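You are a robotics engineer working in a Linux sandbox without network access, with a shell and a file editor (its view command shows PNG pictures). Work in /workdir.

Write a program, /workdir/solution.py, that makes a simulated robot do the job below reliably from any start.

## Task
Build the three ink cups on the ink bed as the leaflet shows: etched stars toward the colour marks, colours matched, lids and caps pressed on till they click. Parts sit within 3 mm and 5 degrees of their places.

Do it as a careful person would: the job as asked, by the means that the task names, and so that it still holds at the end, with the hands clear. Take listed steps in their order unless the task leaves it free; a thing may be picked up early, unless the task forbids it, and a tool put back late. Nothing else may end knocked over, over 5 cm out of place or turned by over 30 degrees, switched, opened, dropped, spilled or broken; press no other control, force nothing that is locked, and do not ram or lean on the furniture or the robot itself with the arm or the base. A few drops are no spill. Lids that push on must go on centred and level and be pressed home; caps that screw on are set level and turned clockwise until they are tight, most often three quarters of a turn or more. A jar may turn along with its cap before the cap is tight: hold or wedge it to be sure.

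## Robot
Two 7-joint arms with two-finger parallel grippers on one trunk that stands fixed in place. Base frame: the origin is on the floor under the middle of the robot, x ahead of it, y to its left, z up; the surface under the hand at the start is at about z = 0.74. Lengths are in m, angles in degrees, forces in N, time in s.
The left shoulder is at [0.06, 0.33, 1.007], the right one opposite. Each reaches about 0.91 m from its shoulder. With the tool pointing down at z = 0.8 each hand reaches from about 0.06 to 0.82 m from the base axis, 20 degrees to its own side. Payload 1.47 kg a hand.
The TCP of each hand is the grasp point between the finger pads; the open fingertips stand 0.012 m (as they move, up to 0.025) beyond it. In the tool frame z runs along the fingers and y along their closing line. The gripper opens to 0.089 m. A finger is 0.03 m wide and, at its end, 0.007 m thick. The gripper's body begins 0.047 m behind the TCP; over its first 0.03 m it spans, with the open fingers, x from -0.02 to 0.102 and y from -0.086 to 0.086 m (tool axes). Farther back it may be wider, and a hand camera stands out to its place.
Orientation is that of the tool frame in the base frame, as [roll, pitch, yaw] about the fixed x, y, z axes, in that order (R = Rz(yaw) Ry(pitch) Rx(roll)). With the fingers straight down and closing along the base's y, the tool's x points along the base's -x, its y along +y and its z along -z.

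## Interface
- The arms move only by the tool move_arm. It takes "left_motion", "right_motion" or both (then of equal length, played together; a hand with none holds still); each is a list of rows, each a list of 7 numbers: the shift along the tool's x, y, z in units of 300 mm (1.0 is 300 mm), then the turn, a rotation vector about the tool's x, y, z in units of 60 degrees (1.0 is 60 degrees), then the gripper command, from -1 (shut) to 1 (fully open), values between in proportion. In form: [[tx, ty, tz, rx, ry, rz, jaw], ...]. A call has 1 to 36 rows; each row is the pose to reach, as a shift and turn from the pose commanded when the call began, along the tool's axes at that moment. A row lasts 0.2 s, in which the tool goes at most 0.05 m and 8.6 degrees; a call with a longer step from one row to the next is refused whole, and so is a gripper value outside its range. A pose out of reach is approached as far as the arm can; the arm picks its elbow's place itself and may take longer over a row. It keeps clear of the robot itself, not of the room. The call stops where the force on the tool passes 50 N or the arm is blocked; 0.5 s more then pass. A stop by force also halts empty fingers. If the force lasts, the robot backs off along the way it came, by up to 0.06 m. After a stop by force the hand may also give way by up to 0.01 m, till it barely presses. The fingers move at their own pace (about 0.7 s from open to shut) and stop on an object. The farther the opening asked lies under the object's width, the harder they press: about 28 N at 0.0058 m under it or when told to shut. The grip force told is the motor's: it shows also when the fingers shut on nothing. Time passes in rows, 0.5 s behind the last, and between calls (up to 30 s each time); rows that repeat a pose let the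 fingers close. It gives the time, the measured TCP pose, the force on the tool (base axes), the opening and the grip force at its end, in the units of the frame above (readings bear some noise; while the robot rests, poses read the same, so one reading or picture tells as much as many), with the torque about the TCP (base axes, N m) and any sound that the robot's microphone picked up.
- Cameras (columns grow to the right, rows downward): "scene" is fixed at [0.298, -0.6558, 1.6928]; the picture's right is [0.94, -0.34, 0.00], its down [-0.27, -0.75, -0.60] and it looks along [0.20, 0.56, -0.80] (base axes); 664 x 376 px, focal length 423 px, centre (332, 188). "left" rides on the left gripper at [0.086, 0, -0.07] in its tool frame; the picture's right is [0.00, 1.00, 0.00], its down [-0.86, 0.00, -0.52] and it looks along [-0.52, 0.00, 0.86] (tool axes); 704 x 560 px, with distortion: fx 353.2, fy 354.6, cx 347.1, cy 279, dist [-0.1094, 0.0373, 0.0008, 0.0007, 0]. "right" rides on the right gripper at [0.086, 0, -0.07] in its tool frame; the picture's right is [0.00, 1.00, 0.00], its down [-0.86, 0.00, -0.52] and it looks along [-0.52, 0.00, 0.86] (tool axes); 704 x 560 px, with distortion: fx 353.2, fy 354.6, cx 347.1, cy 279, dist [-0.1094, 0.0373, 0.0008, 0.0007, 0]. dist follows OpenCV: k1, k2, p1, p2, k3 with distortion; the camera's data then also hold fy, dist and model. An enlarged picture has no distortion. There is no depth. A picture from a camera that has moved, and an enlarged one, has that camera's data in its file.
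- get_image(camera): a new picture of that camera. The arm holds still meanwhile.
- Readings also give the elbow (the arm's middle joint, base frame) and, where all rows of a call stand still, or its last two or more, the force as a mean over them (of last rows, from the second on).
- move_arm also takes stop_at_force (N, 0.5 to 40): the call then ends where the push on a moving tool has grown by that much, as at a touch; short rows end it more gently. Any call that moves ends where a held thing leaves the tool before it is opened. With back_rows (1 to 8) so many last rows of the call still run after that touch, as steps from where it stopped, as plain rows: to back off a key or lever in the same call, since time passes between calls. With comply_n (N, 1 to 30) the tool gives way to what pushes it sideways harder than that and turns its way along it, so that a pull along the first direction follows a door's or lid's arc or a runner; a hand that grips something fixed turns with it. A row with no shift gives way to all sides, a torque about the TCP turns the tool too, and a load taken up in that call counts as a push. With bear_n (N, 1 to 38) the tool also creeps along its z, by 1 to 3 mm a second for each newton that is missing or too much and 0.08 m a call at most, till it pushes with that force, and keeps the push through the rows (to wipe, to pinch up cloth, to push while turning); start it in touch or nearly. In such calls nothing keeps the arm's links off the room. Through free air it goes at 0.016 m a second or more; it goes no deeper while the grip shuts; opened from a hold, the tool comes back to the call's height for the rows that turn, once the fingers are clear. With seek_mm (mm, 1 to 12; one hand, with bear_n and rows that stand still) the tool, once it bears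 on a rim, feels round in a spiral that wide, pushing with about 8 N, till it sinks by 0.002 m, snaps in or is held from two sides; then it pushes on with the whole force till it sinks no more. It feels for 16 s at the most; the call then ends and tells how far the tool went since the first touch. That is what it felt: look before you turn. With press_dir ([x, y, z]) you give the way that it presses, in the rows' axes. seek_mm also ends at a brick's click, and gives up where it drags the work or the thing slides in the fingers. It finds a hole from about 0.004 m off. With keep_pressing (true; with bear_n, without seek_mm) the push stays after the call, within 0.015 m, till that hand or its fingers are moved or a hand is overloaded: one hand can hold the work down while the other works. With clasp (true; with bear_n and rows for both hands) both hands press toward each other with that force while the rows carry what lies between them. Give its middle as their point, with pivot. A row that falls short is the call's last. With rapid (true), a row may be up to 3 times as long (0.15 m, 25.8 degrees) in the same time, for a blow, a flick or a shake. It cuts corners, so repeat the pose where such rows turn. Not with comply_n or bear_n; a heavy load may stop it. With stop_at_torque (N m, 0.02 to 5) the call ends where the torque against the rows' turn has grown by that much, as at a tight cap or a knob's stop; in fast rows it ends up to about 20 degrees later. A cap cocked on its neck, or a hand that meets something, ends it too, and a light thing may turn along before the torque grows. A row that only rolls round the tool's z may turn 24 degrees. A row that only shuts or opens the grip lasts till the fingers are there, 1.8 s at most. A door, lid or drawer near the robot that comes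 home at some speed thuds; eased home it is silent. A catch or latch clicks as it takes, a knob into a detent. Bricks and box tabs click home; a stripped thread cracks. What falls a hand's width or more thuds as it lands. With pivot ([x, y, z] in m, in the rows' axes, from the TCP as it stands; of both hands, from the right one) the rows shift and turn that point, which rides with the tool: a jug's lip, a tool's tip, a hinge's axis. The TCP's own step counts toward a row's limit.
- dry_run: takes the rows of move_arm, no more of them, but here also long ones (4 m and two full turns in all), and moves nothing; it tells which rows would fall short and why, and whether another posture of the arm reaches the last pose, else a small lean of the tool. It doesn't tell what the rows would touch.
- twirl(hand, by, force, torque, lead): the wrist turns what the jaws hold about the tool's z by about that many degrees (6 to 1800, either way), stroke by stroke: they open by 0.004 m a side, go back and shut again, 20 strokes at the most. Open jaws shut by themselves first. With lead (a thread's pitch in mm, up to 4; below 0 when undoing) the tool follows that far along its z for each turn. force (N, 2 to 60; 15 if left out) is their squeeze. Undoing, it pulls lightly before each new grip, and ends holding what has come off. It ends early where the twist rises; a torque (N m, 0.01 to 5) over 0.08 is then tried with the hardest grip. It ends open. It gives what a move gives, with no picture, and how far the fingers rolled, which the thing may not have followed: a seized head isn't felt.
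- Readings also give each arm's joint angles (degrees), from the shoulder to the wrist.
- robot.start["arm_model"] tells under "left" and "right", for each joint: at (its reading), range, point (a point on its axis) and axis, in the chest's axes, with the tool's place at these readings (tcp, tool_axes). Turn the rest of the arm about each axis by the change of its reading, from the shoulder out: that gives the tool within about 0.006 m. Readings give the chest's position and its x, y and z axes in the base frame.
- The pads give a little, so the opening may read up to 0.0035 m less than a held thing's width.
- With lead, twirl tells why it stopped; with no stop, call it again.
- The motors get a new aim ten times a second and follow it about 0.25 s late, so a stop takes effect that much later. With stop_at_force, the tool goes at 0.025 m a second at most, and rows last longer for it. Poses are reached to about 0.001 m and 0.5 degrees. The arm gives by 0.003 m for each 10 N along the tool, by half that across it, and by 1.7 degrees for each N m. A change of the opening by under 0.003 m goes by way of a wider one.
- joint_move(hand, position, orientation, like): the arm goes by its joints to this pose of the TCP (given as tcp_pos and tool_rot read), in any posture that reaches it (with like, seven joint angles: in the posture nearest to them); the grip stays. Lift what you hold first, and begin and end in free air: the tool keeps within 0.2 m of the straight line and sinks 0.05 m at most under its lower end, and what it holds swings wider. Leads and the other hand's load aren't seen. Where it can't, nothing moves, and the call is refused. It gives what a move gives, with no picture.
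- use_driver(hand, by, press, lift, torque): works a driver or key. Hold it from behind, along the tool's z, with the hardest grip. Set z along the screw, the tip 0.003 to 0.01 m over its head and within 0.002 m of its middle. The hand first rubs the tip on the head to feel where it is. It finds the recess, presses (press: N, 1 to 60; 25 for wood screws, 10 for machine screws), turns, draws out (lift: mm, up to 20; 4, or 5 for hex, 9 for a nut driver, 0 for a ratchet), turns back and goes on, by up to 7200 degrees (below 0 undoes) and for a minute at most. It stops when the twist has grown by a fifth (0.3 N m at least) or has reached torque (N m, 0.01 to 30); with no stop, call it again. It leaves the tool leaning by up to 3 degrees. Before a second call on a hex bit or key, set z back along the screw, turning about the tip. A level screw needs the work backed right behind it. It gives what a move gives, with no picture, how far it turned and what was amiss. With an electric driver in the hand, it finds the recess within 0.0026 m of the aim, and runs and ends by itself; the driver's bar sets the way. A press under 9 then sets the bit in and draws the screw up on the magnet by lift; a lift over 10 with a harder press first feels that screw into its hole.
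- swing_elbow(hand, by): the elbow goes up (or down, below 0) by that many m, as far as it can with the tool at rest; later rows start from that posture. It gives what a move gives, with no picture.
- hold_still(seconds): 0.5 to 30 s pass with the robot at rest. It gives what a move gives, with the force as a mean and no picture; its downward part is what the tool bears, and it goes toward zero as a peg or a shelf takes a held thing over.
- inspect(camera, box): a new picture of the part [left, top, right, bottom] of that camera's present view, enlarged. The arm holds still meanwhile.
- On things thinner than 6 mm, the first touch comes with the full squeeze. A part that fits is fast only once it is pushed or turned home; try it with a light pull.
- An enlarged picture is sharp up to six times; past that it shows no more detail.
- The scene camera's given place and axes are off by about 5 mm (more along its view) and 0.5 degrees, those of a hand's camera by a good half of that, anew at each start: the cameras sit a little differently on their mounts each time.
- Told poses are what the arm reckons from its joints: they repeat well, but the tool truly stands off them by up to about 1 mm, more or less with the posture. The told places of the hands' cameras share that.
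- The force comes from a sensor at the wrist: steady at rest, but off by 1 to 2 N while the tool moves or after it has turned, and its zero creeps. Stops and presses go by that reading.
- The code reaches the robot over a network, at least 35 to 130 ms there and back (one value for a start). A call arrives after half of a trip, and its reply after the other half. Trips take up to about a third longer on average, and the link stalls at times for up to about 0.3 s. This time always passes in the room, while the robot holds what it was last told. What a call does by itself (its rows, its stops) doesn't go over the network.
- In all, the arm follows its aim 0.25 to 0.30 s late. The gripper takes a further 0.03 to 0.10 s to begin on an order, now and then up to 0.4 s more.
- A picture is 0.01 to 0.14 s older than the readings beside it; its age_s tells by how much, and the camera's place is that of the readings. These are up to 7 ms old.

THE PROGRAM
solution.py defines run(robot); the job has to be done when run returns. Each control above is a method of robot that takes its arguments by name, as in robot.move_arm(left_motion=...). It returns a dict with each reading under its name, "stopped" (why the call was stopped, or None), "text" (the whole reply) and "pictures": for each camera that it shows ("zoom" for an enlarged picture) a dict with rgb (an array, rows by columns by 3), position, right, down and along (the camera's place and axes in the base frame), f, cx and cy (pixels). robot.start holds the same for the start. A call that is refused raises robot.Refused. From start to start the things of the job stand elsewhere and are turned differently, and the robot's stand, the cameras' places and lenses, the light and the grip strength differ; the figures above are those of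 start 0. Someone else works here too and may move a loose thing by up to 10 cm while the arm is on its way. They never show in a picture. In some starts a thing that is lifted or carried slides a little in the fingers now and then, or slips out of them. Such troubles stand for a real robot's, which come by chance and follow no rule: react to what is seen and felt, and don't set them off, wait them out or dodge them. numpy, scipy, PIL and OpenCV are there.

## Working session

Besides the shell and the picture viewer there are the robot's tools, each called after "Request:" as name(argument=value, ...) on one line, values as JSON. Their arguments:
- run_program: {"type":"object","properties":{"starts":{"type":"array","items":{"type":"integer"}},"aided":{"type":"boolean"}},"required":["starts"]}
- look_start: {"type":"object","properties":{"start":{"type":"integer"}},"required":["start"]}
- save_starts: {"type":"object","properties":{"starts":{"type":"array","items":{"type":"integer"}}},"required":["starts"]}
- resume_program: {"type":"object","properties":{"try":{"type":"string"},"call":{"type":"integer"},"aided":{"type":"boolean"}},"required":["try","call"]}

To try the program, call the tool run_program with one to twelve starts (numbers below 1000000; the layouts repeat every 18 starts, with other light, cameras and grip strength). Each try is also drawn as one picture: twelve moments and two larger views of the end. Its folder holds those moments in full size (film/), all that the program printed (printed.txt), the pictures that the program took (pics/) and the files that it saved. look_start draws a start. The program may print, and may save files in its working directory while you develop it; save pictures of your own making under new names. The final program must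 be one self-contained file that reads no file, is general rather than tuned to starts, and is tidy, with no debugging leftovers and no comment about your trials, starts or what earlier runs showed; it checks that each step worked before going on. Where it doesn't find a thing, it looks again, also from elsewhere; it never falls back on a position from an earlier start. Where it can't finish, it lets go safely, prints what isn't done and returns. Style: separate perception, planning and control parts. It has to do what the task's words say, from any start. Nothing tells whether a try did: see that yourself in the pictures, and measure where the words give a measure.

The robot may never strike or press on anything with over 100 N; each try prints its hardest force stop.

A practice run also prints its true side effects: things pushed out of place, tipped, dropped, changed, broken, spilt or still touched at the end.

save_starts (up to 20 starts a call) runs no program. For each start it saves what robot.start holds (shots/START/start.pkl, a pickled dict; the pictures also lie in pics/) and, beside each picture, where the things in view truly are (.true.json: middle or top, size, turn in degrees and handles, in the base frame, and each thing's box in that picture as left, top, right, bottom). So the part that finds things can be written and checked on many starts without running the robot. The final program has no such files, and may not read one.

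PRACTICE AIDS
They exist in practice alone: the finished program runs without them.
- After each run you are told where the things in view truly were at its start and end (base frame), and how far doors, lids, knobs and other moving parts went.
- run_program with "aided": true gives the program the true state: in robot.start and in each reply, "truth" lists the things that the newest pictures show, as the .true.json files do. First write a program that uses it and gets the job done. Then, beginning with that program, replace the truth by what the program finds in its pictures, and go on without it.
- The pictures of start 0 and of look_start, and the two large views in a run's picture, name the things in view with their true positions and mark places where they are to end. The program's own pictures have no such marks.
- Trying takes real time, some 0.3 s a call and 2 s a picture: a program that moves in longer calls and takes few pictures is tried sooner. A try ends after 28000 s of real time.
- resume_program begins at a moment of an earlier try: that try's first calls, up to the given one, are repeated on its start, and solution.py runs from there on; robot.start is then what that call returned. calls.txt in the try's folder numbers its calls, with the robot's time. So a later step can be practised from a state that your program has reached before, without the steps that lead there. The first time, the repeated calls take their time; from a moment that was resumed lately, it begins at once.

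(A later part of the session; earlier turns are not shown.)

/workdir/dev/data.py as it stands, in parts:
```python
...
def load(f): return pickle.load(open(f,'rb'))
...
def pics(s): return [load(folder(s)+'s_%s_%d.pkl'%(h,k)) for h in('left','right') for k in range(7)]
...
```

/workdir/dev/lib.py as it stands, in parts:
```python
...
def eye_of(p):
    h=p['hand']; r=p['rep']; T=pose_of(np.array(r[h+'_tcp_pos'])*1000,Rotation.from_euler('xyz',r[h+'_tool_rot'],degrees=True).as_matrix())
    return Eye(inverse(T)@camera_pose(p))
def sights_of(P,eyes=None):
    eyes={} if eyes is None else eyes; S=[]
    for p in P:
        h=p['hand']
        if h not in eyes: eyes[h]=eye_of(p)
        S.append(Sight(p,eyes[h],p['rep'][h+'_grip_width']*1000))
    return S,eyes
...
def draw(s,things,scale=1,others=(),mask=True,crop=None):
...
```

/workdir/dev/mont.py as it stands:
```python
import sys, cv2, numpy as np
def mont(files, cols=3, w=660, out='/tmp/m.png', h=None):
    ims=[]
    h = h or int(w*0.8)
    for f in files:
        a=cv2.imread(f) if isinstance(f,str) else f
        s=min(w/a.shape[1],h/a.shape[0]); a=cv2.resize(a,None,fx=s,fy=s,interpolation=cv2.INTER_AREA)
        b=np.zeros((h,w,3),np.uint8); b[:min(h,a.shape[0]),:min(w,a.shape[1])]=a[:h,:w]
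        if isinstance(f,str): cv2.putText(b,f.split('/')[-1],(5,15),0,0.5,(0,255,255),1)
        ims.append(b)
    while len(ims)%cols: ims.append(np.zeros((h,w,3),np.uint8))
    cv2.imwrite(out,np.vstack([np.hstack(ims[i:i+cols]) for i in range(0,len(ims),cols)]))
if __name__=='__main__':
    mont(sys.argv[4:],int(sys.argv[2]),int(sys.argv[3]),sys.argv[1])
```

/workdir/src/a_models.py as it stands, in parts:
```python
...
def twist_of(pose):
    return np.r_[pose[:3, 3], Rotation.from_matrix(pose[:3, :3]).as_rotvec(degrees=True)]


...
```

```bash
cd /workdir; cat src/b_perception.py
```

```text
# ============================================================================
# Perception
# ============================================================================

@lru_cache(maxsize=4)
def undistortion(lens, size, margin):
    f, fy, cx, cy, *dist = lens
    real = np.array([[f, 0, cx], [0, fy, cy], [0, 0, 1]])
    ideal = np.array([[f, 0, cx + margin], [0, f, cy + margin], [0, 0, 1]])
    return cv2.initUndistortRectifyMap(real, np.array(dist), None, ideal,
                                       (size[1] + 2 * margin, size[0] + 2 * margin), cv2.CV_32FC1)


def camera_pose(picture):
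    axes = np.array([picture['right'], picture['down'], picture['along']], float).T
    return pose_of(1000 * np.array(picture['position']), Rotation.from_matrix(axes).as_matrix())


def edge_field(image):
    """Edge directions as doubled angles, with lengths near 1 at clear edges."""
    dx, dy = cv2.Sobel(image, -1, 1, 0, scale=1 / 8), cv2.Sobel(image, -1, 0, 1, scale=1 / 8)
    total = np.ones((1, 3), np.float32)
    xx, yy, xy = (cv2.transform(term, total) for term in (dx * dx, dy * dy, dx * dy))
    weight = xx + yy + (2.0 + 0.008 * cv2.transform(image, total)) ** 2
    return np.dstack([(xx - yy) / weight, 2 * xy / weight])


def doubled(normals):
    return np.c_[normals[:, 0] ** 2 - normals[:, 1] ** 2, 2 * normals[:, 0] * normals[:, 1]]


def sampled(image, pixels, interpolation=cv2.INTER_LINEAR):
    pixels = pixels.astype(np.float32)
    return cv2.remap(image, pixels[..., 0], pixels[..., 1], interpolation)


class Eye:
    """What is known about one hand's camera."""

    def __init__(self, mount):
        self.mount = mount              # its told pose in the tool's frame
        self.correction = np.eye(4)     # its true pose in the told one's frame
        self.offset = np.zeros(3)       # how far its arm stands off its told places
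        self.tint = np.zeros(2)         # the chroma that the table has in it
        self.brightness = 100.0         # and the table's brightness

    def balance(self, sights):
        pixels = [sight.image[::8, ::8][sight.clear[::8, ::8] > 0] for sight in sights if sight.eye is self]
        table = np.median(np.vstack(pixels), 0)
        self.tint, self.brightness = chroma_of(table), table.mean()


class Sight:
    """One picture of a hand's camera, freed of distortion and of the fingers."""

    def __init__(self, picture, eye, opening):
        self.eye, self.told = eye, camera_pose(picture)
        self.f, self.centre = picture['f'], np.array([picture['cx'], picture['cy']]) - 0.5
        image = np.asarray(picture['rgb'], np.float32)
        self.clear = np.ones(image.shape[:2], np.uint8)
        if picture.get('dist') is not None:
            margin = 24
            maps = undistortion((self.f, picture['fy'], *self.centre, *picture['dist']), image.shape[:2], margin)
            image = cv2.remap(image, *maps, cv2.INTER_CUBIC)
            self.clear = cv2.remap(self.clear, *maps, cv2.INTER_NEAREST)
            self.centre = self.centre + margin
        self.image = cv2.GaussianBlur(image, (0, 0), 0.7)
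        for piece in finger_pieces(opening) + [PALM.corners()]:
            cv2.fillConvexPoly(self.clear, self.hull(carried(self.tool, piece)), 0)
        self.clear = cv2.erode(self.clear, np.ones((9, 9), np.uint8), borderValue=0)
        self.field = edge_field(self.image) * self.clear[..., None]

    @property
    def camera(self):
        return pose_of(self.eye.offset) @ self.told @ self.eye.correction

    @property
    def tool(self):
        return pose_of(self.eye.offset) @ self.told @ inverse(self.eye.mount)

    def project(self, points):
        """The points' pixels, and how many mm a pixel spans at each."""
        local = carried(inverse(self.camera), points)
        depth = np.maximum(local[..., 2:], 1.0)
        return self.centre + self.f * local[..., :2] / depth, depth[..., 0] / self.f

    def hull(self, points):
        return cv2.convexHull(np.clip(self.project(points)[0], -2e4, 2e4).astype(np.int32))

    def shows(self, points, others=()):
        """Which points lie in the picture, hidden neither by the hand nor by these things."""
        seen = sampled(self.clear, self.project(points)[0][None], cv2.INTER_NEAREST)[0] > 0
        rays = self.camera[:3, 3] - points
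        rays /= np.linalg.norm(rays, axis=1, keepdims=True)
        steps = np.r_[0.8, 1.6, 2.5, np.arange(3.5, 16, 1.5), np.arange(17, 130, 3.0)]
        for other in others:
            middle = carried(other.pose, other.shape.height / 2 * UP)
            size = np.hypot(other.shape.radius, other.shape.height / 2)
            near = seen & (np.linalg.norm(np.cross(middle - points, rays), axis=1) < size)
            if near.any():
                way = points[near, None] + rays[near, None] * steps[:, None]
                seen[near] = other.distance(way).min(1) > -0.15
        return seen

    def chroma(self, points):
        """Median chroma, against the table's, and brightness at the points."""
        rgb = np.median(sampled(self.image, self.project(points)[0][None])[0], 0)
        return chroma_of(rgb) - self.eye.tint, rgb.mean()

    def from_above(self, z, corner, size, cell):
        """The picture laid on a level plane: columns run along x, rows along y."""
        plane = np.array([[cell, 0, corner[0]], [0, cell, corner[1]], [0, 0, z], [0, 0, 1]])
        lens = np.array([[self.f, 0, self.centre[0]], [0, self.f, self.centre[1]], [0, 0, 1]])
        warp = lens @ inverse(self.camera)[:3] @ plane
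        image = cv2.warpPerspective(self.image, warp, size, flags=cv2.INTER_LINEAR | cv2.WARP_INVERSE_MAP)
        clear = cv2.warpPerspective(self.clear, warp, size, flags=cv2.INTER_NEAREST | cv2.WARP_INVERSE_MAP)
        ahead = warp[2, 0] * np.arange(size[0]) + warp[2, 1] * np.arange(size[1])[:, None] + warp[2, 2] > 20
        return image, clear * ahead


def chroma_of(rgb):
    red, green, blue = np.log(np.asarray(rgb) + 8.0)
    return np.array([red - green, blue - green])


HUES = {'red': (1.0, -0.03), 'yellow': (0.3, -0.95), 'blue': (-0.48, 0.88)}


def colour_name(chroma):
    name = max(HUES, key=lambda hue: chroma @ HUES[hue])
    return name if chroma @ HUES[name] > (0.2 if name == 'blue' else 0.45) else None


class Trace:
    """The edges of a thing that one picture should show."""

    def __init__(self, sight, thing, others=()):
        self.sight = sight
        edges = thing.shape.edges_from(carried(inverse(thing.pose), sight.camera[:3, 3]))
        hiding = [other for other in others if other is not thing] + [thing]
        self.edges = edges[sight.shows(carried(thing.pose, edges[:, :3]), hiding)]

    def lay(self, pose):
        """The edges' points, pixels, normals in the picture and mm per pixel."""
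        points = carried(pose, self.edges[:, :3])
        pixels, scale = self.sight.project(points)
        along = self.sight.project(points + 0.1 * self.edges[:, 3:] @ pose[:3, :3].T)[0] - pixels
        along /= np.linalg.norm(along, axis=1, keepdims=True) + 1e-9
        return points, pixels, along[:, ::-1] * [-1, 1], scale

    def overlap(self, pose, shifts):
        """For each shift of the thing, how well the picture's edges lie on its own."""
        points, _, normals, _ = self.lay(pose)
        found = sampled(self.sight.field, self.sight.project(points + shifts[:, None])[0])
        return np.einsum('snk,nk->s', found, doubled(normals))

    def match(self, pose, reach):
        """For each edge point the nearest clear edge: its offset in mm, and its strength."""
        points, pixels, normals, scale = self.lay(pose)
        spread = np.maximum(reach / scale, 0.9)[:, None]
        offsets = np.arange(-np.ceil(2 * spread.max()) - 1, np.ceil(2 * spread.max()) + 1.1, 0.5)
        across = pixels[:, None] + normals[:, None] * offsets[:, None]
        along = (normals[:, ::-1] * [1, -1])[:, None]
        profile = sum(sampled(self.sight.image, across + k * along, cv2.INTER_CUBIC) for k in (-1.5, 0, 1.5)) / 3
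        slope = np.linalg.norm(profile[:, 2:] - profile[:, :-2], axis=2)
        before, peak, after = slope[:, :-2], slope[:, 1:-1], slope[:, 2:]
        offsets = offsets[2:-2] + 0.25 * (before - after) / np.minimum(before - 2 * peak + after, -1e-6)
        aligned = np.einsum('nsk,nk->ns', sampled(self.sight.field, across[:, 2:-2]), doubled(normals))
        strength = np.maximum(aligned, 0) * ((peak >= before) & (peak > after))
        best = np.arange(len(points)), (strength * np.sqrt(peak) * np.exp(-0.5 * (offsets / spread) ** 2)).argmax(1)
        offset = np.where(strength[best] > 0, offsets[best], 0)
        return points, normals, offset * scale, strength[best] / (1 + (offset / spread[:, 0]) ** 4)

    def evidence(self, pose, frame, reach):
        """Normal equations for the twist, in a frame, that lays the edges on the picture's."""
        points, normals, offset, weight = self.match(pose, reach)
        camera = self.sight.camera
        local = carried(inverse(camera), points)
        pull = np.c_[normals, -(normals * local[:, :2]).sum(1) / local[:, 2]] @ camera[:3, :3].T @ frame[:3, :3]
        rows = np.c_[pull, np.radians(np.cross(carried(inverse(frame), points), pull))]
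        return rows.T @ (rows * weight[:, None]), rows.T @ (offset * weight), weight.sum()


def traces_of(thing, sights, others=()):
    traces = [Trace(sight, thing, others) for sight in sights]
    return [trace for trace in traces if len(trace.edges) >= 0.2 * len(thing.shape.edges)]


def slide(thing, traces, shifts, turns=(np.eye(4),)):
    """Moves a thing by that one of the turns and shifts which suits the pictures best."""
    scores = np.array([sum(trace.overlap(turn @ thing.pose, shifts) for trace in traces) for turn in turns])
    turn, shift = np.unravel_index(scores.argmax(), scores.shape)
    thing.pose = pose_of(shifts[shift]) @ turns[turn] @ thing.pose


def refine(thing, traces, frame, freedom, reaches=(1.5, 1.0, 0.6, 0.4, 0.4)):
    """Fits a thing's pose to the pictures; freedom is its spread of shift and turn in the frame."""
    start, twist, stiffness = thing.pose, np.zeros(6), np.diag(1 / np.square(freedom))
    for reach in reaches:
        weights, pull, support = map(sum, zip(*(trace.evidence(thing.pose, frame, reach) for trace in traces)))
        twist = twist + np.linalg.solve(weights + stiffness, pull - stiffness @ twist)
        thing.pose = nudge(twist, frame) @ start
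    thing.score = support / sum(len(trace.edges) for trace in traces)


def grid(span, step, first=(1, 0, 0), second=(0, 1, 0)):
    steps = np.arange(-int(span / step), int(span / step) + 1) * step
    return np.array([a * np.asarray(first) + b * np.asarray(second) for a in steps for b in steps])


def locate(thing, sights, others=(), span=5.0, swing=4.0):
    """Fits an upright thing near its present pose; tells whether it was in view at all."""
    traces = traces_of(thing, sights, others)
    if not traces:
        return False
    frame = pose_of(thing.pose[:3, 3])
    yaws = [0] if thing.shape.is_round else np.linspace(-swing, swing, 2 * int(swing * thing.shape.radius / 120) + 3)
    slide(thing, traces, grid(span, max(1.0, span / 10)), [nudge(np.r_[0, 0, 0, 0, 0, yaw], frame) for yaw in yaws])
    refine(thing, traces, frame, (10, 10, 0.01, 0.001, 0.001, 0.001 if thing.shape.is_round else 10))
    return True


def skin_tone(thing, sights, points=None):
    """A thing's chroma and its brightness against the picture's, or None where it is not in view."""
    points = carried(thing.pose, thing.shape.skin if points is None else points)
    tones = []
    for sight in sights:
        seen = sight.shows(points)
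        if seen.mean() > 0.4:
            chroma, brightness = sight.chroma(points[seen])
            tones.append(np.r_[chroma, brightness / sight.eye.brightness])
    return np.median(tones, 0) if tones else None


def looks_right(thing, sights):
    """Whether a thing's colour suits its kind; notes that colour."""
    tone = skin_tone(thing, sights)
    if tone is None or thing.shape is BED:
        return tone is not None
    thing.colour = colour_name(tone[:2])
    if (thing.colour is not None) != (thing.shape in COLOURED):
        return False
    return tone[2] < 0.85 if thing.shape is CAP else thing.shape in COLOURED or tone[0] - tone[1] > 0.08


def edge_map(sights, z, corner, size, cell):
    """The pictures' mean edge field on a level plane."""
    total, count = np.zeros((size[1], size[0], 2), np.float32), np.zeros(size[::-1], np.float32)
    for sight in sights:
        low = np.clip((sight.camera[:2, 3] - 420 - corner) / cell, 0, size).astype(int)
        high = np.clip((sight.camera[:2, 3] + 420 - corner) / cell, 0, size).astype(int)
        if (high - low).min() > 8:
            image, clear = sight.from_above(z, corner + low * cell, tuple(high - low), cell)
            window = np.s_[low[1]:high[1], low[0]:high[0]]
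            total[window] += edge_field(image) * clear[..., None]
            count[window] += clear
    return total / np.maximum(count, 1)[..., None]


def guesses(shape, sights, z, count):
    """Poses at which the shape's outline, standing at the height z, may show."""
    places = np.array([sight.camera[:2, 3] for sight in sights])
    corner, shrink = places.min(0) - 420, 1 if shape.is_round else 2 if shape is PLATE else 3
    size, cell = tuple(((places.max(0) + 420 - corner) / 1.25 // shrink * shrink).astype(int)), 1.25 * shrink
    edges = cv2.resize(edge_map(sights, z + shape.level, corner, size, 1.25), None,
                       fx=1 / shrink, fy=1 / shrink, interpolation=cv2.INTER_AREA)
    layers, half = cv2.split(edges), int(shape.radius / cell) + 2
    yaws = [0] if shape.is_round else np.arange(-90, 90, 7.5 if shape is PLATE else 2.5)
    best, best_yaw = np.full(edges.shape[:2], -1, np.float32), np.zeros(edges.shape[:2])
    for yaw in yaws:
        points, tangents = (part @ turned(yaw * UP).T for part in np.split(shape.outline, 2, 1))
        column, row = np.rint(points[:, :2] / cell + half).astype(int).T
        kernel = np.zeros((2 * half + 1, 2 * half + 1, 2), np.float32)
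        np.add.at(kernel, (row, column), -doubled(tangents) / len(points))
        score = sum(cv2.filter2D(layer, -1, kernel[..., k], borderType=cv2.BORDER_CONSTANT)
                    for k, layer in enumerate(layers))
        best_yaw[score > best] = yaw
        best = np.maximum(best, score)
    poses = []
    while len(poses) < count and best.max() > 0.2:
        row, column = np.unravel_index(best.argmax(), best.shape)
        x, y = corner + np.array([column, row]) * cell + (cell - 1.25) / 2
        poses.append(upright(x, y, z, best_yaw[row, column]))
        cv2.circle(best, (int(column), int(row)), int(min(shape.radius, 30) / cell), 0, -1)
    return poses


def candidates(shape, sights, z, count, others=()):
    """Things of one shape that the pictures show, the clearest first."""
    found = []
    for pose in guesses(shape, sights, z, count):
        ways = [pose] if shape.is_round or shape is LEAFLET else [pose, pose @ upright(0, 0, 0, 180)]
        span = 3.0 if shape.is_round else 20.0 if shape is LEAFLET else 8.0
        things = [Thing(shape, way) for way in ways]
        things = [thing for thing in things if locate(thing, sights, others, span)]
        if things:
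            thing = max(things, key=lambda option: option.score)
            if looks_right(thing, sights):
                found.append(thing)
    return sorted(found, key=lambda thing: -thing.score)


def twist_change(source, target):
    """The matrix that takes a twist from one frame's axes into another's."""
    relative = inverse(target) @ source
    turn, lever = relative[:3, :3], np.cross(np.eye(3), relative[:3, 3])
    return np.block([[turn, np.radians(lever @ turn)], [np.zeros((3, 3)), turn]])


def calibrate(bed, sights, reaches=(4, 3, 2, 1.5, 1, 0.7, 0.5, 0.4, 0.4)):
    """Fits the bed's pose and the cameras' errors to pictures of the bed from many sides."""
    eyes = list({sight.eye: None for sight in sights})
    freedom = np.r_[50, 50, 10, 0.01, 0.01, 10, np.tile([3, 3, 3, 0.5, 0.5, 0.5, 0.7, 0.7, 0.7], len(eyes))]
    posture_error = np.diag(np.square([0.25, 0.25, 0.25, 0.05, 0.05, 0.05]))
    start, state = bed.pose, np.zeros(len(freedom))
    for k, eye in enumerate(eyes):
        state[6 + 9 * k:15 + 9 * k] = np.r_[twist_of(eye.correction), eye.offset]
    for reach in reaches:
        weights, pull = np.diag(1 / freedom ** 2), -state / freedom ** 2
        for trace in traces_of(bed, sights):
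            seen = Thing(BED, bed.pose)
            if reach > 1:
                slide(seen, [trace], grid(2 * reach, reach / 4))
            frame = pose_of(bed.pose[:3, 3])
            weight, push, _ = trace.evidence(seen.pose, frame, min(reach, 2.0))
            push = push + weight[:, :3] @ (seen.pose - bed.pose)[:3, 3]
            rows, first = np.eye(6, len(freedom)), 6 + 9 * eyes.index(trace.sight.eye)
            rows[:, first:first + 6] = -twist_change(trace.sight.camera, frame)
            rows[:3, first + 6:first + 9] = -np.eye(3)
            damping = np.linalg.inv(np.eye(6) / 16 + weight @ posture_error)
            weights, pull = weights + rows.T @ damping @ weight @ rows, pull + rows.T @ damping @ push
        state = state + np.linalg.solve(weights, pull)
        bed.pose = nudge(state[:6], pose_of(start[:3, 3])) @ start
        for eye, errors in zip(eyes, state[6:].reshape(-1, 9)):
            eye.correction, eye.offset = nudge(errors[:6], np.eye(4)), errors[6:]
```

```bash
cd /workdir; cat dev/arm0.py; cat dev/lib.py dev/data.py dev/t1.py dev/t2.py dev/show.py
```

```text
import numpy as np, cv2, pickle, time
from scipy.spatial.transform import Rotation
np.set_printoptions(suppress=True, linewidth=200, precision=2)
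FLIP = np.diag([1., -1., -1.])
def attitude(az, tilt=0., roll=0.):
    return Rotation.from_euler('ZXY', [az, roll, -tilt], degrees=True).as_matrix() @ FLIP
CAM = np.array([86, 0, -70.]); ALONG = np.array([-0.517, 0, 0.856])
def ext(w): return 25.0 - 55 + np.sqrt(55**2 - ((w - 18) / 2) ** 2)
def stretch(side, q):
    z = attitude(*q[3:])[:, 2]; d = np.array([60, 330 * side, 1007]) - (np.array(q[:3]) - 247 * z)
    h = d @ z; return np.hypot(np.linalg.norm(d - h * z) - 76, h)
class Arm:
    def __init__(s, robot, hand):
        s.r, s.h = robot, hand
        s.side = 1 if hand == 'left' else -1
        p = np.array(robot.start[hand + '_tcp_pos']) * 1000
        az = np.degrees(np.arctan2(p[1] - 330 * s.side, p[0] - 60)) + s.side * robot.start[hand + '_joint angles'][6]
        s.cmd = np.array([0, 0, 0, az, 0, 0]); s.jaw = 1.0
        s.read(robot.start); s.cmd = s.pose.copy(); s.truth = robot.start.get('truth')
    def read(s, rep):
        s.rep = rep
        s.p = np.array(rep[s.h + '_tcp_pos']) * 1000; s.R = Rotation.from_euler('xyz', rep[s.h + '_tool_rot'], degrees=True).as_matrix()
        a, r, t = Rotation.from_matrix(s.R @ FLIP).as_euler('ZXY', degrees=True)
        a += 360 * round((s.cmd[3] - a) / 360)
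        s.pose = np.r_[s.p, a, -t, r]
        s.F = np.array(rep[s.h + '_contact_force']); s.w = rep[s.h + '_grip_width'] * 1000
    def go(s, *goals, w=None, step=45, turn=8, still=0, free=True, **kw):
        if w is not None: s.jaw = float(np.clip(w / 44.4 - 1, -1, 1))
        path = []; a = s.cmd
        for g in goals:
            g = np.r_[g, a[len(g):]]
            n = int(max(1, np.ceil(np.linalg.norm((g - a)[:3]) / step), np.ceil(np.linalg.norm((g - a)[3:]) / turn)))
            path += [a + (g - a) * k / n for k in range(1, n + 1)]; a = g
        path += [a] * still
        while path:
            part, path = path[:36], path[36:]; R = attitude(*s.cmd[3:]); a = s.cmd
            rows = [list(R.T @ (q[:3] - a[:3]) / 300) + list(Rotation.from_matrix(R.T @ attitude(*q[3:])).as_rotvec(degrees=True) / 60) + [s.jaw] for q in part]
            s.cmd = part[-1]
            if 'press_dir' in kw: kw['press_dir'] = list(R.T @ np.array([0, 0, -1.]))
            t0 = s.rep['clock']; rep = s.r.move_arm(**{s.h + '_motion': rows}, **kw)
            s.read(rep); s.dev = s.pose - s.cmd; s.dt = rep['clock'] - t0
            if rep['stopped']:
                d = (s.cmd - a)[:3]; k = (s.p - a[:3]) @ d / max(d @ d, 1e-9); s.cmd = a + (s.cmd - a) * k; break
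            elif np.linalg.norm(s.p - s.cmd[:3]) > 6 or 'bear_n' in kw: s.cmd = s.pose.copy()
            elif free: s.cmd = s.cmd + s.dev * [.5, .5, .5, .3, .3, .3]
        return rep
    def up(s, dz, **kw): return s.go(s.cmd + [0, 0, dz, 0, 0, 0], **kw)
    def grip(s, w): return s.go(s.cmd, w=w, free=False)
    def aim(s, P, az, tilt, dist, roll=0):
        R = attitude(az, tilt, roll)
        return np.r_[np.array(P) - R @ (CAM + dist * ALONG), az, tilt, roll]
    def shot(s, name, box=None, cam=None):
        cam = cam or s.h
        rep = s.r.get_image(camera=cam) if box is None else s.r.inspect(camera=cam, box=box)
        pic = rep['pictures'][cam if box is None else 'zoom']; s.truth = rep.get('truth')
        pic['rep'] = {k: v for k, v in s.rep.items() if k not in ('pictures', 'truth')}; pic['hand'] = s.h; pic['box'] = box; pic['truth'] = s.truth; pic['keys'] = list(rep)
        pickle.dump(pic, open(name + '.pkl', 'wb')); return pic
    def thing(s, name, near):
        T = s.truth['things'] if isinstance(s.truth, dict) else s.truth
        return min((t for t in T if t['name'] == name), key=lambda t: np.linalg.norm(np.array(t['centre'][:2]) * 1000 - near[:2]))
    def say(s, tag=''):
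        extra = [l[:300] for l in s.rep['text'].split('\n') if not l.startswith(('left_', 'right_', 'chest', 'clock')) and 'joints allow' not in l and not l.startswith('stopped in row')]
        print(tag, s.h[0], np.round(s.pose, 1), 'dev', np.round(s.dev[:3], 1), 'F', s.F, 'w %.1f' % s.w, 'dt %.1f' % s.dt, 'STOP' if s.rep['stopped'] else '', extra or '', [k for k in s.rep if not k.startswith(('left', 'right', 'chest', 'clock', 'text', 'stopped', 'truth', 'pictures'))] or '')
def grasp(c, base, tip, w, az, tilt):
    R = attitude(az, tilt); s = np.sin(np.radians(tilt)); rise = min(2.5, 15 * s); k = 15 - rise / max(s, 1e-6) if s > 0 else 0
    return np.r_[np.array([c[0], c[1], base + tip + rise]) - R @ [-k, 0, ext(w)], az, tilt, 0]
import sys,glob; sys.path.insert(0,'/workdir/dev')
for _f in sorted(glob.glob('/workdir/src/[a-y]_*.py')): exec(compile(open(_f).read(),_f,'exec'),globals())
from data import *
from mont import mont
import time
def eye_of(p):
    h=p['hand']; r=p['rep']; T=pose_of(np.array(r[h+'_tcp_pos'])*1000,Rotation.from_euler('xyz',r[h+'_tool_rot'],degrees=True).as_matrix())
    return Eye(inverse(T)@camera_pose(p))
def sights_of(P,eyes=None):
    eyes={} if eyes is None else eyes; S=[]
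    for p in P:
        h=p['hand']
        if h not in eyes: eyes[h]=eye_of(p)
        S.append(Sight(p,eyes[h],p['rep'][h+'_grip_width']*1000))
    return S,eyes
def tint(S):
    for e in {s.eye for s in S}: e.balance(S)
def tint_old(S):
    for e in {s.eye for s in S}:
        rgb=np.median(np.vstack([s.image[::8,::8][s.clear[::8,::8]>0] for s in S if s.eye is e]),0); e.tint=chroma_of(rgb); e.brightness=rgb.mean()
def draw(s,things,scale=1,others=(),mask=True,crop=None):
    im=cv2.resize(np.clip(s.image,0,255).astype(np.uint8)[:,:,::-1],None,fx=scale,fy=scale,interpolation=cv2.INTER_CUBIC)
    if mask: cv2.drawContours(im,cv2.findContours(cv2.resize(s.clear,None,fx=scale,fy=scale,interpolation=0),cv2.RETR_LIST,cv2.CHAIN_APPROX_SIMPLE)[0],-1,(255,0,255),1)
    U=[]
    for t in things:
        tr=Trace(s,t,others)
        if not len(tr.edges): continue
        u=(tr.lay(t.pose)[1]+0.5)*scale-0.5; w=tr.match(t.pose,0.4)[3]; U.append(u)
        for a,b in zip(u,w): cv2.circle(im,tuple(int(x*16) for x in a),14,(0,255,0) if b>0.3 else (0,0,255),-1,cv2.LINE_AA,4)
        if crop is None: cv2.putText(im,'%s %.2f'%(t,t.score),tuple(int(x) for x in u.min(0)),0,0.45,(0,255,255),1)
    if crop is not None and U:
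        U=np.vstack(U); a=np.maximum(U.min(0)-crop,0).astype(int); b=(U.max(0)+crop).astype(int); im=im[a[1]:b[1],a[0]:b[0]].copy()
        cv2.putText(im,'%.2f'%things[0].score,(2,14),0,0.5,(0,255,255),1)
    return im
import pickle,glob,numpy as np
np.set_printoptions(suppress=True, linewidth=200, precision=2)
def load(f): return pickle.load(open(f,'rb'))
def folder(s): return '/workdir/runs/%s_start%d/'%('010' if s<6 else '011',s)
def pics(s): return [load(folder(s)+'s_%s_%d.pkl'%(h,k)) for h in('left','right') for k in range(7)]
def truth(P):
    seen={}
    for p in P:
        T=p['truth']; T=T['things'] if isinstance(T,dict) else T
        for t in T: seen[(t['name'],tuple(t['centre']))]=t
    return list(seen.values())
from lib import *
s=int(sys.argv[1]); P=pics(s); t0=time.time(); S,eyes=sights_of(P); tint(S); print('load',time.time()-t0,[(e.tint,e.brightness) for e in eyes.values()])
all=[]
for sh,z,n in [(BED,756,3)]+[(k,740,v+4) for k,v in STOCK.items()]:
    t0=time.time(); C=candidates(sh,S,z,n); print(sh.name,'%.1f s'%(time.time()-t0),[(c.colour,c.pose[:2,3].round().tolist(),round(yaw_of(c.pose)),round(c.score,2)) for c in C]); all+=C[:STOCK.get(sh,1)]
mont([draw(S[i],all) for i in (1,2,3,4,8,9,10,12)],3,660,'/tmp/m.png')
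from lib import *
P=pics(0); S,eyes=sights_of(P); tint(S)
C=[load('/workdir/runs/006_start0/cal_%s_%d.pkl'%(h,k)) for h in('left','right') for k in range(11)]
SC,_=sights_of(C,eyes)
bed=candidates(BED,S[:7],756,2)[0]; print(twist_of(bed.pose))
t0=time.time(); calibrate(bed,S+SC); print(time.time()-t0,twist_of(bed.pose)); 
for e in eyes.values(): print(twist_of(e.correction),e.offset)
pickle.dump({h:(e.mount,e.correction,e.offset,e.tint,e.brightness) for h,e in eyes.items()}|{'bed':bed.pose},open('eyes0.pkl','wb'))
for s in SC:
    b=Thing(BED,bed.pose); refine(b,traces_of(b,[s]),pose_of(b.pose[:3,3]),(3,3,3,.01,.01,1)); print(twist_of(b.pose)-twist_of(bed.pose),round(b.score,2))
for sh,n in STOCK.items():
    if sh is LEAFLET: continue
    for c in candidates(sh,S,740,n+2)[:n]:
        sc=c.score; refine(c,traces_of(c,S),pose_of(c.pose[:3,3]),(10,10,10,.001,.001,5),(1,1,.6,.4,.4)); print(c,c.pose[:3,3],round(sc,2),round(c.score,2))
cv2.imwrite('/tmp/m.png',draw(SC[13],[bed],2))
import sys,pickle,cv2,glob
sys.path.insert(0,'/workdir/dev')
from mont import mont
ims=[]
for f in sys.argv[3:]:
    a=pickle.load(open(f,'rb'))['rgb'][:,:,::-1].copy(); cv2.putText(a,'/'.join(f.split('/')[-2:]),(5,20),0,0.7,(0,255,255),2); ims.append(a)
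mont(ims,int(sys.argv[1]),int(sys.argv[2]),'/tmp/m.png')
```

```bash
cd /workdir; cat solution.py | tail -n +70; ls runs/012_start0 runs/009_start0 runs/008_start10; cat runs/012_start0/printed.txt | cut -c1-260 | head -80
```

```text
    def pick(A, c, base, tip, w, az, tilt):
        q = grasp(c, base, tip, w, az, tilt)
        A.go(np.r_[A.cmd[:2], max(A.cmd[2], 900)], np.r_[q[:2], 900, q[3:]], w=min(88, w + 16)); A.go(q + [0, 0, 40, 0, 0, 0]); A.go(q, step=10)
        A.grip(0); A.go(q + [0, 0, 20, 0, 0, 0], np.r_[q[:2], 900]); return q
    def put(A, name, q, w, above=22, bear=8, presses=()):
        print(name, 'goal', q.round(1))
        A.go(np.r_[q[:2], 920, q[3:]]); A.go(q + [0, 0, above + 50, 0, 0, 0]); A.shot(name.split()[-1] + '_look%d' % A.rep['clock']); A.go(q + [0, 0, above, 0, 0, 0]); A.shot(name.split()[-1] + '_hover%d' % A.rep['clock'])
        A.go(q - [0, 0, 6, 0, 0, 0], step=2, stop_at_force=4); A.say('  touch')
        A.go(A.cmd, still=3, bear_n=bear, seek_mm=4, press_dir=1); A.say('  seek')
        for f in presses:
            A.go(A.cmd, still=6, bear_n=f, press_dir=1); A.say('  press %d' % f)
        A.shot(name.split()[-1] + '_in%d' % A.rep['clock'])
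        A.grip(w + 10); A.say('  open'); A.up(60); A.shot(name.split()[-1] + '_after%d' % A.rep['clock'])
        try: t = A.thing(name, q); print('   ', t['centre'], t['yaw'], t['tilt'], t['foot_top_z'])
        except ValueError: pass
    park(R); park(L)
    pick(L, (483.3, 337.5), 739.2, 3, 56, -29, 0)
    put(L, 'etched plate', grasp((650.4, 88), 753.6, 3, 56, -180, 0), 56, 10)
    pick(L, (438, 101), 739.2, 3, 56, -34, 10)
    put(L, 'etched plate', grasp((652, 1.5), 753.6, 3, 56, 0, 10), 56, 10); park(L)
    rib = np.array([763.5, -165.3, 740.3]); az, tilt = -90, 10
    for roll in range(0, 50):
        A = attitude(az, tilt, roll)
        low = min((A @ [x, y, ext(16)])[2] for x in (-15, 15) for y in (-15, 15))
        mid = A @ [0, 0, ext(16)]; z = 740.3 + 4.5 - low
        t = (755 - (z + mid[2])) / -A[2, 2]; P = mid - t * A[:, 2]
        q = np.r_[rib[:2] - P[:2], z, az, tilt, roll]
        if stretch(-1, q) < 640: break
    print('roll', roll, q, attitude(az, tilt, roll)[:, 2], t)
    R.go([600, -160, 900, az, tilt, roll], q + [-6, 0, 30, 0, 0, 0], w=16); R.go(q, step=5, stop_at_force=5); R.grip(0); R.say('rib')
    R.go(R.cmd + [-10, 0, 50, 0, 0, 0], step=5); R.go([640, -100, 900, az, tilt, 0]); R.go([640, -100, 900, 90, tilt, 0]); R.go([707, -4, 860]); R.shot('frame_held')
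    f = R.thing('cup frame', R.p); print(f, R.pose)
    q = np.r_[R.p + np.array([672.7, 0, 754 + 11 + 10]) - np.array(f['centre']) * 1000, 90, tilt, 0]
    put(R, 'cup frame', q, 5, 22); park(R)
    pick(L, (773.8, 279.6), 739.2, 5, 50, 0, 20)
    put(L, 'doctor ring', grasp((671.6, 1.2), 763.6, 5, 50, 0, 20), 50, 10)
    pick(L, (559, 205), 739.2, 25, 50, 0, 0)
    put(L, 'cup barrel', grasp((669.4, -1.5), 769.6, 25, 50, 0, 0), 50, 12); park(L)
    pick(R, (429.4, -124.3), 740.3, 40, 12, 0, 0)
    put(R, 'magnet core', grasp((671.5, 2), 772.5, 40, 12, 0, 0), 12, 45)
    pick(R, (703, -473), 740.3, 5, 57, 0, 0)
    put(R, 'cup lid', grasp((669.5, 2), 806, 5, 57, 0, 0), 57, 25, 8, (12, 16, 20, 25, 30))
    R.go([560, -260, 960, 0, 31, 0]); R.shot('caps')
    c = np.array(R.thing('filler cap', np.array([600, -200]))['centre']) * 1000; print(c)
    pick(R, c[:2] + [0.4, 0.8], 740.3, 3, 18, 0, 0); R.say('cap')
    put(R, 'filler cap', grasp((671.5, 2), 829, 3, 18, 0, 0), 18, 15, 4, (6, 9, 12, 16, 20, 25))
    R.go(R.aim([670, 0, 800], 0, -25, 200)); R.shot('done', [200, 160, 500, 400])
runs/008_start10:
a0.pkl
a0.png
a1.pkl
a1.png
a2.pkl
a2.png
a3.pkl
a3.png
a4.pkl
a4.png
a5.pkl
a5.png
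a6.pkl
a6.png
a7.pkl
a7.png
b0.pkl
b0.png
b1.pkl
b1.png
b2.pkl
b2.png
b3.pkl
b3.png
b4.pkl
b4.png
b5.pkl
b5.png
b6.pkl
b6.png
b7.pkl
b7.png
calls.txt
film
film.png
pics
printed.txt
solution.py

runs/009_start0:
barrel_after.pkl
barrel_after.png
barrel_held.pkl
barrel_held.png
barrel_hover.pkl
barrel_hover.png
barrel_in.pkl
barrel_in.png
barrel_side.pkl
barrel_side.png
barrel_under.pkl
barrel_under.png
calls.txt
cap_after.pkl
cap_after.png
cap_held.pkl
cap_held.png
cap_hover.pkl
cap_hover.png
cap_in.pkl
cap_in.png
cap_side.pkl
cap_side.png
cap_under.pkl
cap_under.png
core_after.pkl
core_after.png
core_held.pkl
core_held.png
core_hover.pkl
core_hover.png
core_in.pkl
core_in.png
core_side.pkl
core_side.png
core_under.pkl
core_under.png
done.pkl
done.png
film
film.png
lid_after.pkl
lid_after.png
lid_held.pkl
lid_held.png
lid_hover.pkl
lid_hover.png
lid_in.pkl
lid_in.png
lid_side.pkl
lid_side.png
lid_under.pkl
lid_under.png
pics
plate_after.pkl
plate_after.png
plate_held.pkl
plate_held.png
plate_hover.pkl
plate_hover.png
plate_in.pkl
plate_in.png
printed.txt
ring_after.pkl
ring_after.png
ring_held.pkl
ring_held.png
ring_hover.pkl
ring_hover.png
ring_in.pkl
ring_in.png
solution.py

runs/012_start0:
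barrel_after179.pkl
barrel_hover158.pkl
barrel_in176.pkl
barrel_look156.pkl
calls.txt
cap_after281.pkl
cap_hover260.pkl
cap_in278.pkl
cap_look258.pkl
caps.pkl
core_after209.pkl
core_hover194.pkl
core_in207.pkl
core_look193.pkl
done.pkl
film
film.png
frame_after106.pkl
frame_held.pkl
frame_hover95.pkl
frame_in104.pkl
frame_look94.pkl
lid_after244.pkl
lid_hover223.pkl
lid_in241.pkl
lid_look222.pkl
pics
plate_after36.pkl
plate_after68.pkl
plate_hover25.pkl
plate_hover51.pkl
plate_in34.pkl
plate_in65.pkl
plate_look24.pkl
plate_look50.pkl
printed.txt
ring_after145.pkl
ring_hover125.pkl
ring_in143.pkl
ring_look124.pkl
solution.py
etched plate goal [ 650.4   88.   778.2 -180.     0.     0. ]
  touch l [ 649.6   87.8  783.7 -180.     0.1    0.1] dev [-0.8 -0.2 11.5] F [ 0.4  0.  -2.1] w 55.9 dt 1.6 STOP  
  seek l [ 650.8   87.8  779.5 -180.4    0.4   -0.1] dev [ 0.6 -0.  -4.2] F [-0.5  0.3 -1.4] w 55.9 dt 7.6 STOP ['the left tool went since the first touch: [0.0011, 0.0004, -0.0042]'] ['the left tool went since the first touch']
  open l [ 651.4   87.6  778.8 -180.4    0.3   -0.1] dev [ 1.2 -0.2 -4.9] F [0.1 0.  0. ] w 65.6 dt 1.1   
    [0.65, 0.088, 0.761] -90.0 0 [0.756, 0.766]
etched plate goal [648.8   1.5 780.5   0.   10.    0. ]
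  touch l [649.7   1.5 785.4  -0.1  10.1  -0. ] dev [ 0.9  0.  10.9] F [ 0.  -0.2 -2.2] w 55.9 dt 1.7 STOP  
  seek l [645.6   0.4 780.9   0.   10.8  -0.5] dev [-3.2 -1.1 -4.5] F [ 2.7 -0.9 -1.4] w 55.9 dt 12.5 STOP ['the left tool went since the first touch: [-0.0039, -0.0013, -0.0043]'] ['the left tool went since the first touch']
  open l [645.6   0.4 780.7   0.   10.7  -0.3] dev [-3.2 -1.1 -4.7] F [0.  0.  0.3] w 65.6 dt 1.4   
    [0.65, 0.0, 0.761] -90.0 0 [0.756, 0.766]
roll 5 [ 761.91 -162.08  773.22  -90.     10.      5.  ] [ 0.09 -0.17 -0.98] 6.419435372754412
rib r [ 761.4 -161.5  773.4  -89.8    9.8    4.9] dev [-0.3  0.2  0.2] F [0.4 0.  0.1] w 4.9 dt 1.1   
{'name': 'cup frame', 'centre': [0.674, 0.001, 0.835], 'size': [0.308, 0.072, 0.02], 'yaw': -90.0, 'tilt': 0, 'foot_top_z': [0.825, 0.846]} [707.9   -3.9  859.3   89.68   9.9   -0.1 ]
cup frame goal [706.6  -4.9 799.3  90.   10.    0. ]
  touch r [706.8  -4.4 800.3  90.1  10.    0. ] dev [0.2 0.5 7. ] F [-0.4 -0.2 -1.4] w 4.9 dt 3.4 STOP  
  seek r [705.6  -4.8 800.4  89.7  10.3  -0.9] dev [-1.   0.1  0.1] F [ 0.9  0.  -1.3] w 5.1 dt 5.7 STOP ['the right tool went since the first touch: [-0.0014, -0.0007, 0.0001]'] ['the right tool went since the first touch']
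  open r [705.8  -4.8 800.8  89.7  10.3  -0.9] dev [-0.8  0.1  0.5] F [0.2 0.4 0.2] w 14.9 dt 1.0   
    [0.673, 0.0, 0.777] -90.0 0 [0.767, 0.787]
doctor ring goal [671.1   1.2 795.    0.   20.    0. ]
  touch l [671.2   0.4 800.6   0.   20.    0.1] dev [ 0.1 -0.8 11.6] F [ 0.2 -0.2  0.3] w 50.0 dt 1.8 STOP  
  seek l [670.1  -0.  796.6   1.3  19.3  -0.1] dev [-1. -1. -4.] F [-0.5 -0.2  0.2] w 50.0 dt 16.1 STOP ['the left tool went since the first touch: [-0.0014, -0.0001, -0.0038]'] ['the left tool went since the first touch']
  open l [670.3   0.1 795.7   1.4  19.3  -0.1] dev [-0.8 -0.9 -4.9] F [-0.3  0.1 -0.1] w 59.9 dt 1.0   
    [0.671, 0.0, 0.772] 117.0 0 [0.766, 0.779]
cup barrel goal [669.4  -1.5 817.2   0.    0.    0. ]
  touch l [669.2  -1.1 824.5  -0.2   0.1   0.1] dev [-0.2  0.4 13.3] F [ 0.2  0.  -0.2] w 50.0 dt 1.3 STOP  
  seek l [667.3   1.  817.5   2.7   0.1   0.6] dev [-2.3  2.4 -7. ] F [ 1.6 -2.8  5.7] w 49.1 dt 17.2  ['the left tool went since the first touch: [-0.0023, 0.002, -0.0069]'] ['the left tool went since the first touch']
  open l [667.3   1.1 817.4   2.7   0.    0.5] dev [ 0.   0.1 -0.1] F [-0.1 -0.2  0.1] w 59.9 dt 1.5   
    [0.668, 0.001, 0.793] 107.0 0 [0.772, 0.815]
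magnet core goal [671.5   2.  837.4   0.    0.    0. ]
  touch r [671.8   2.7 844.5   0.1   0.1   0.1] dev [ 0.3  0.7 13.1] F [-0.3 -0.3  0.7] w 11.9 dt 5.2 STOP  
  seek r [668.8  -0.3 838.    0.1   0.4  -0.2] dev [-2.7 -2.3 -6.5] F [-0.3 -0.3  1.4] w 11.9 dt 7.8 STOP ['the right tool went since the first touch: [-0.0033, -0.0031, -0.0065]'] ['the right tool went since the first touch']
  open r [669.1   0.1 840.1   0.1   0.4  -0.1] dev [-2.4 -1.9 -4.4] F [-0.2  0.4  3.3] w 22.4 dt 1.1   
    [0.669, 0.0, 0.801] 81.0 0 [0.774, 0.828]
cup lid goal [669.5   2.  832.4   0.    0.    0. ]
  touch r [669.8   2.7 841.8  -0.    0.2  -0.1] dev [ 0.3  0.7 15.4] F [ 0.  -0.1 -0.1] w 55.9 dt 2.8 STOP  
  seek r [667.1   0.1 836.1  -0.3   0.5  -0.1] dev [-2.4 -2.1 -5.7] F [ 0.7 -0.2  1.3] w 55.9 dt 4.5 STOP ['the right tool went since the first touch: [-0.0027, -0.0026, -0.0058]', 'heard: snap'] ['the right tool went since the first touch', 'heard']
  press 12 r [667.9   0.6 835.7  -0.3   0.7  -0.1] dev [-1.6 -1.6 -6.1] F [-3.  -2.2 12. ] w 55.9 dt 2.0   
  press 16 r [668.    0.6 835.7  -0.3   0.7  -0.1] dev [0.1 0.  0. ] F [-5.  -2.9 15.9] w 55.9 dt 2.0   
  press 20 r [668.1   0.6 835.7  -0.3   0.8  -0.1] dev [0.1 0.  0. ] F [-5.  -3.6 19.2] w 55.9 dt 2.0   
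  press 25 r [668.3   0.8 835.6  -0.4   1.   -0.1] dev [ 0.2  0.2 -0.1] F [-7.6 -5.2 24.5] w 55.9 dt 2.0   
  press 30 r [669.7   1.5 835.5  -0.4   1.4   0.1] dev [ 1.4  0.7 -0.1] F [-9.9 -6.5 30.1] w 55.9 dt 2.0   
  open r [669.5   1.3 835.3  -0.4   1.5   0.1] dev [-0.2 -0.2 -0.2] F [ 0.  -0.1 -0.4] w 67.2 dt 1.9   
    [0.67, 0.001, 0.824] -34.0 0 [0.809, 0.84]
[ 687. -395.  747.]
cap r [ 686.6 -394.2  899.6    0.3   -0.    -0.1] dev [-0.8  0.  -0.4] F [-0.1  0.  -0.3] w 18.1 dt 1.6   
filler cap goal [671.5   2.  857.    0.    0.    0. ]
  touch r [670.9   2.3 866.9  -0.3  -0.1   0.2] dev [-0.6  0.3 15.9] F [ 0.  -0.1  0.7] w 18.1 dt 1.8 STOP  
  seek r [668.3   2.4 860.5  -0.3  -0.2   0. ] dev [-3.1  0.4 -6.4] F [0.  0.  0.8] w 18.1 dt 5.0 STOP ['the right tool went since the first touch: [-0.0028, 0.0, -0.0062]', 'heard: snap'] ['the right tool went since the first touch', 'heard']
  press 6 r [668.4   2.4 860.4  -0.3  -0.1   0. ] dev [-3.   0.4 -6.5] F [-2.7 -1.6  6.9] w 18.1 dt 2.0   
  press 9 r [668.6   2.4 860.4  -0.3   0.   -0. ] dev [0.2 0.  0. ] F [-3.8 -2.2  9.2] w 18.1 dt 1.9   
  press 12 r [668.9   2.3 860.5  -0.3   0.1   0. ] dev [ 0.3 -0.1  0.1] F [-4.4 -2.5 11.5] w 18.1 dt 2.1   
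  press 16 r [669.1   2.2 860.4  -0.3   0.3   0.1] dev [ 0.2 -0.1 -0.1] F [-4.8 -2.9 15.9] w 18.1 dt 2.0   
  press 20 r [669.9   2.6 860.3  -0.4   0.6   0.2] dev [ 0.8  0.4 -0.1] F [-5.9 -4.2 20.4] w 17.5 dt 2.0   
  press 25 r [671.1   2.9 859.1  -0.4   0.6   0.2] dev [ 1.2  0.3 -1.2] F [-7.9 -5.7 25.4] w 17.5 dt 1.9   
  open r [670.6   2.6 859.1  -0.4   0.6   0.2] dev [-0.5 -0.3  0. ] F [-0.1  0.1  0.3] w 28.1 dt 1.9   
    [0.671, 0.002, 0.841] -135.0 0 [0.833, 0.848]
```

View /workdir/start0/pics/000_scene.png

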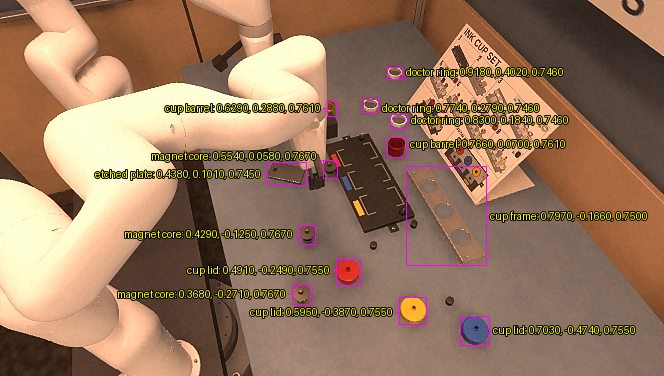

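```bash
cd /workdir/dev; cat > t3.py <<'EOF'
from lib import *
for s in (0,1,2,3):
    P=pics(s)
    for p in (P[0],P[7]):
        e=eye_of(p); print(s,p['hand'],e.mount[:3,3].round(1),twist_of(e.mount)[3:].round(2),p['f'],p['fy'],p['cx'],p['cy'],p['dist'],p['rep'][p['hand']+'_grip_width'])
ims=[]
for s in (0,1,2):
    P=pics(s); S,eyes=sights_of([P[0],P[7]])
    for x in S: ims.append(draw(x,[]))
mont(ims,2,752,'/tmp/m.png')
EOF
python3 t3.py; python3 -c "
import pickle,numpy as np
from lib import *
d=pickle.load(open('eyes0.pkl','rb'))
for h in ('left','right'): print(twist_of(d[h][1]),d[h][2])
print(twist_of(d['bed']))"
```

```text
0 left [ 85.   -0.3 -68. ] [-24.41 -24.48  87.67] 353.2 354.6 347.1 279.0 [-0.11  0.04  0.    0.    0.  ] 0.0888
0 right [ 86.   -1.2 -69.1] [-24.43 -24.4   87.61] 353.2 354.6 347.1 279.0 [-0.11  0.04  0.    0.    0.  ] 0.0888
1 left [ 85.5   0.2 -69. ] [-24.31 -24.39  87.54] 353.2 354.6 347.1 279.0 [-0.11  0.04  0.    0.    0.  ] 0.0888
1 right [ 86.3   0.5 -69.1] [-24.36 -24.42  87.58] 353.2 354.6 347.1 279.0 [-0.11  0.04  0.    0.    0.  ] 0.0888
2 left [ 84.9   0.5 -67.9] [-24.42 -24.44  87.56] 353.2 354.6 347.1 279.0 [-0.11  0.04  0.    0.    0.  ] 0.0889
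2 right [ 85.8   1.2 -69.7] [-24.35 -24.22  87.61] 353.2 354.6 347.1 279.0 [-0.11  0.04  0.    0.    0.  ] 0.0889
3 left [ 84.9   0.7 -68.2] [-24.38 -24.45  87.6 ] 353.2 354.6 347.1 279.0 [-0.11  0.04  0.    0.    0.  ] 0.0887
3 right [ 85.8   1.2 -69.5] [-24.38 -24.36  87.59] 353.2 354.6 347.1 279.0 [-0.11  0.04  0.    0.    0.  ] 0.0887
[ 1.37  1.58 -0.25 -0.23  0.12 -0.1 ] [0.12 0.4  0.45]
[ 1.98 -0.56  2.51 -0.38  0.2  -0.17] [-0.12 -0.4  -0.44]
[650.31   0.37 754.23   0.     0.05   0.  ]
```

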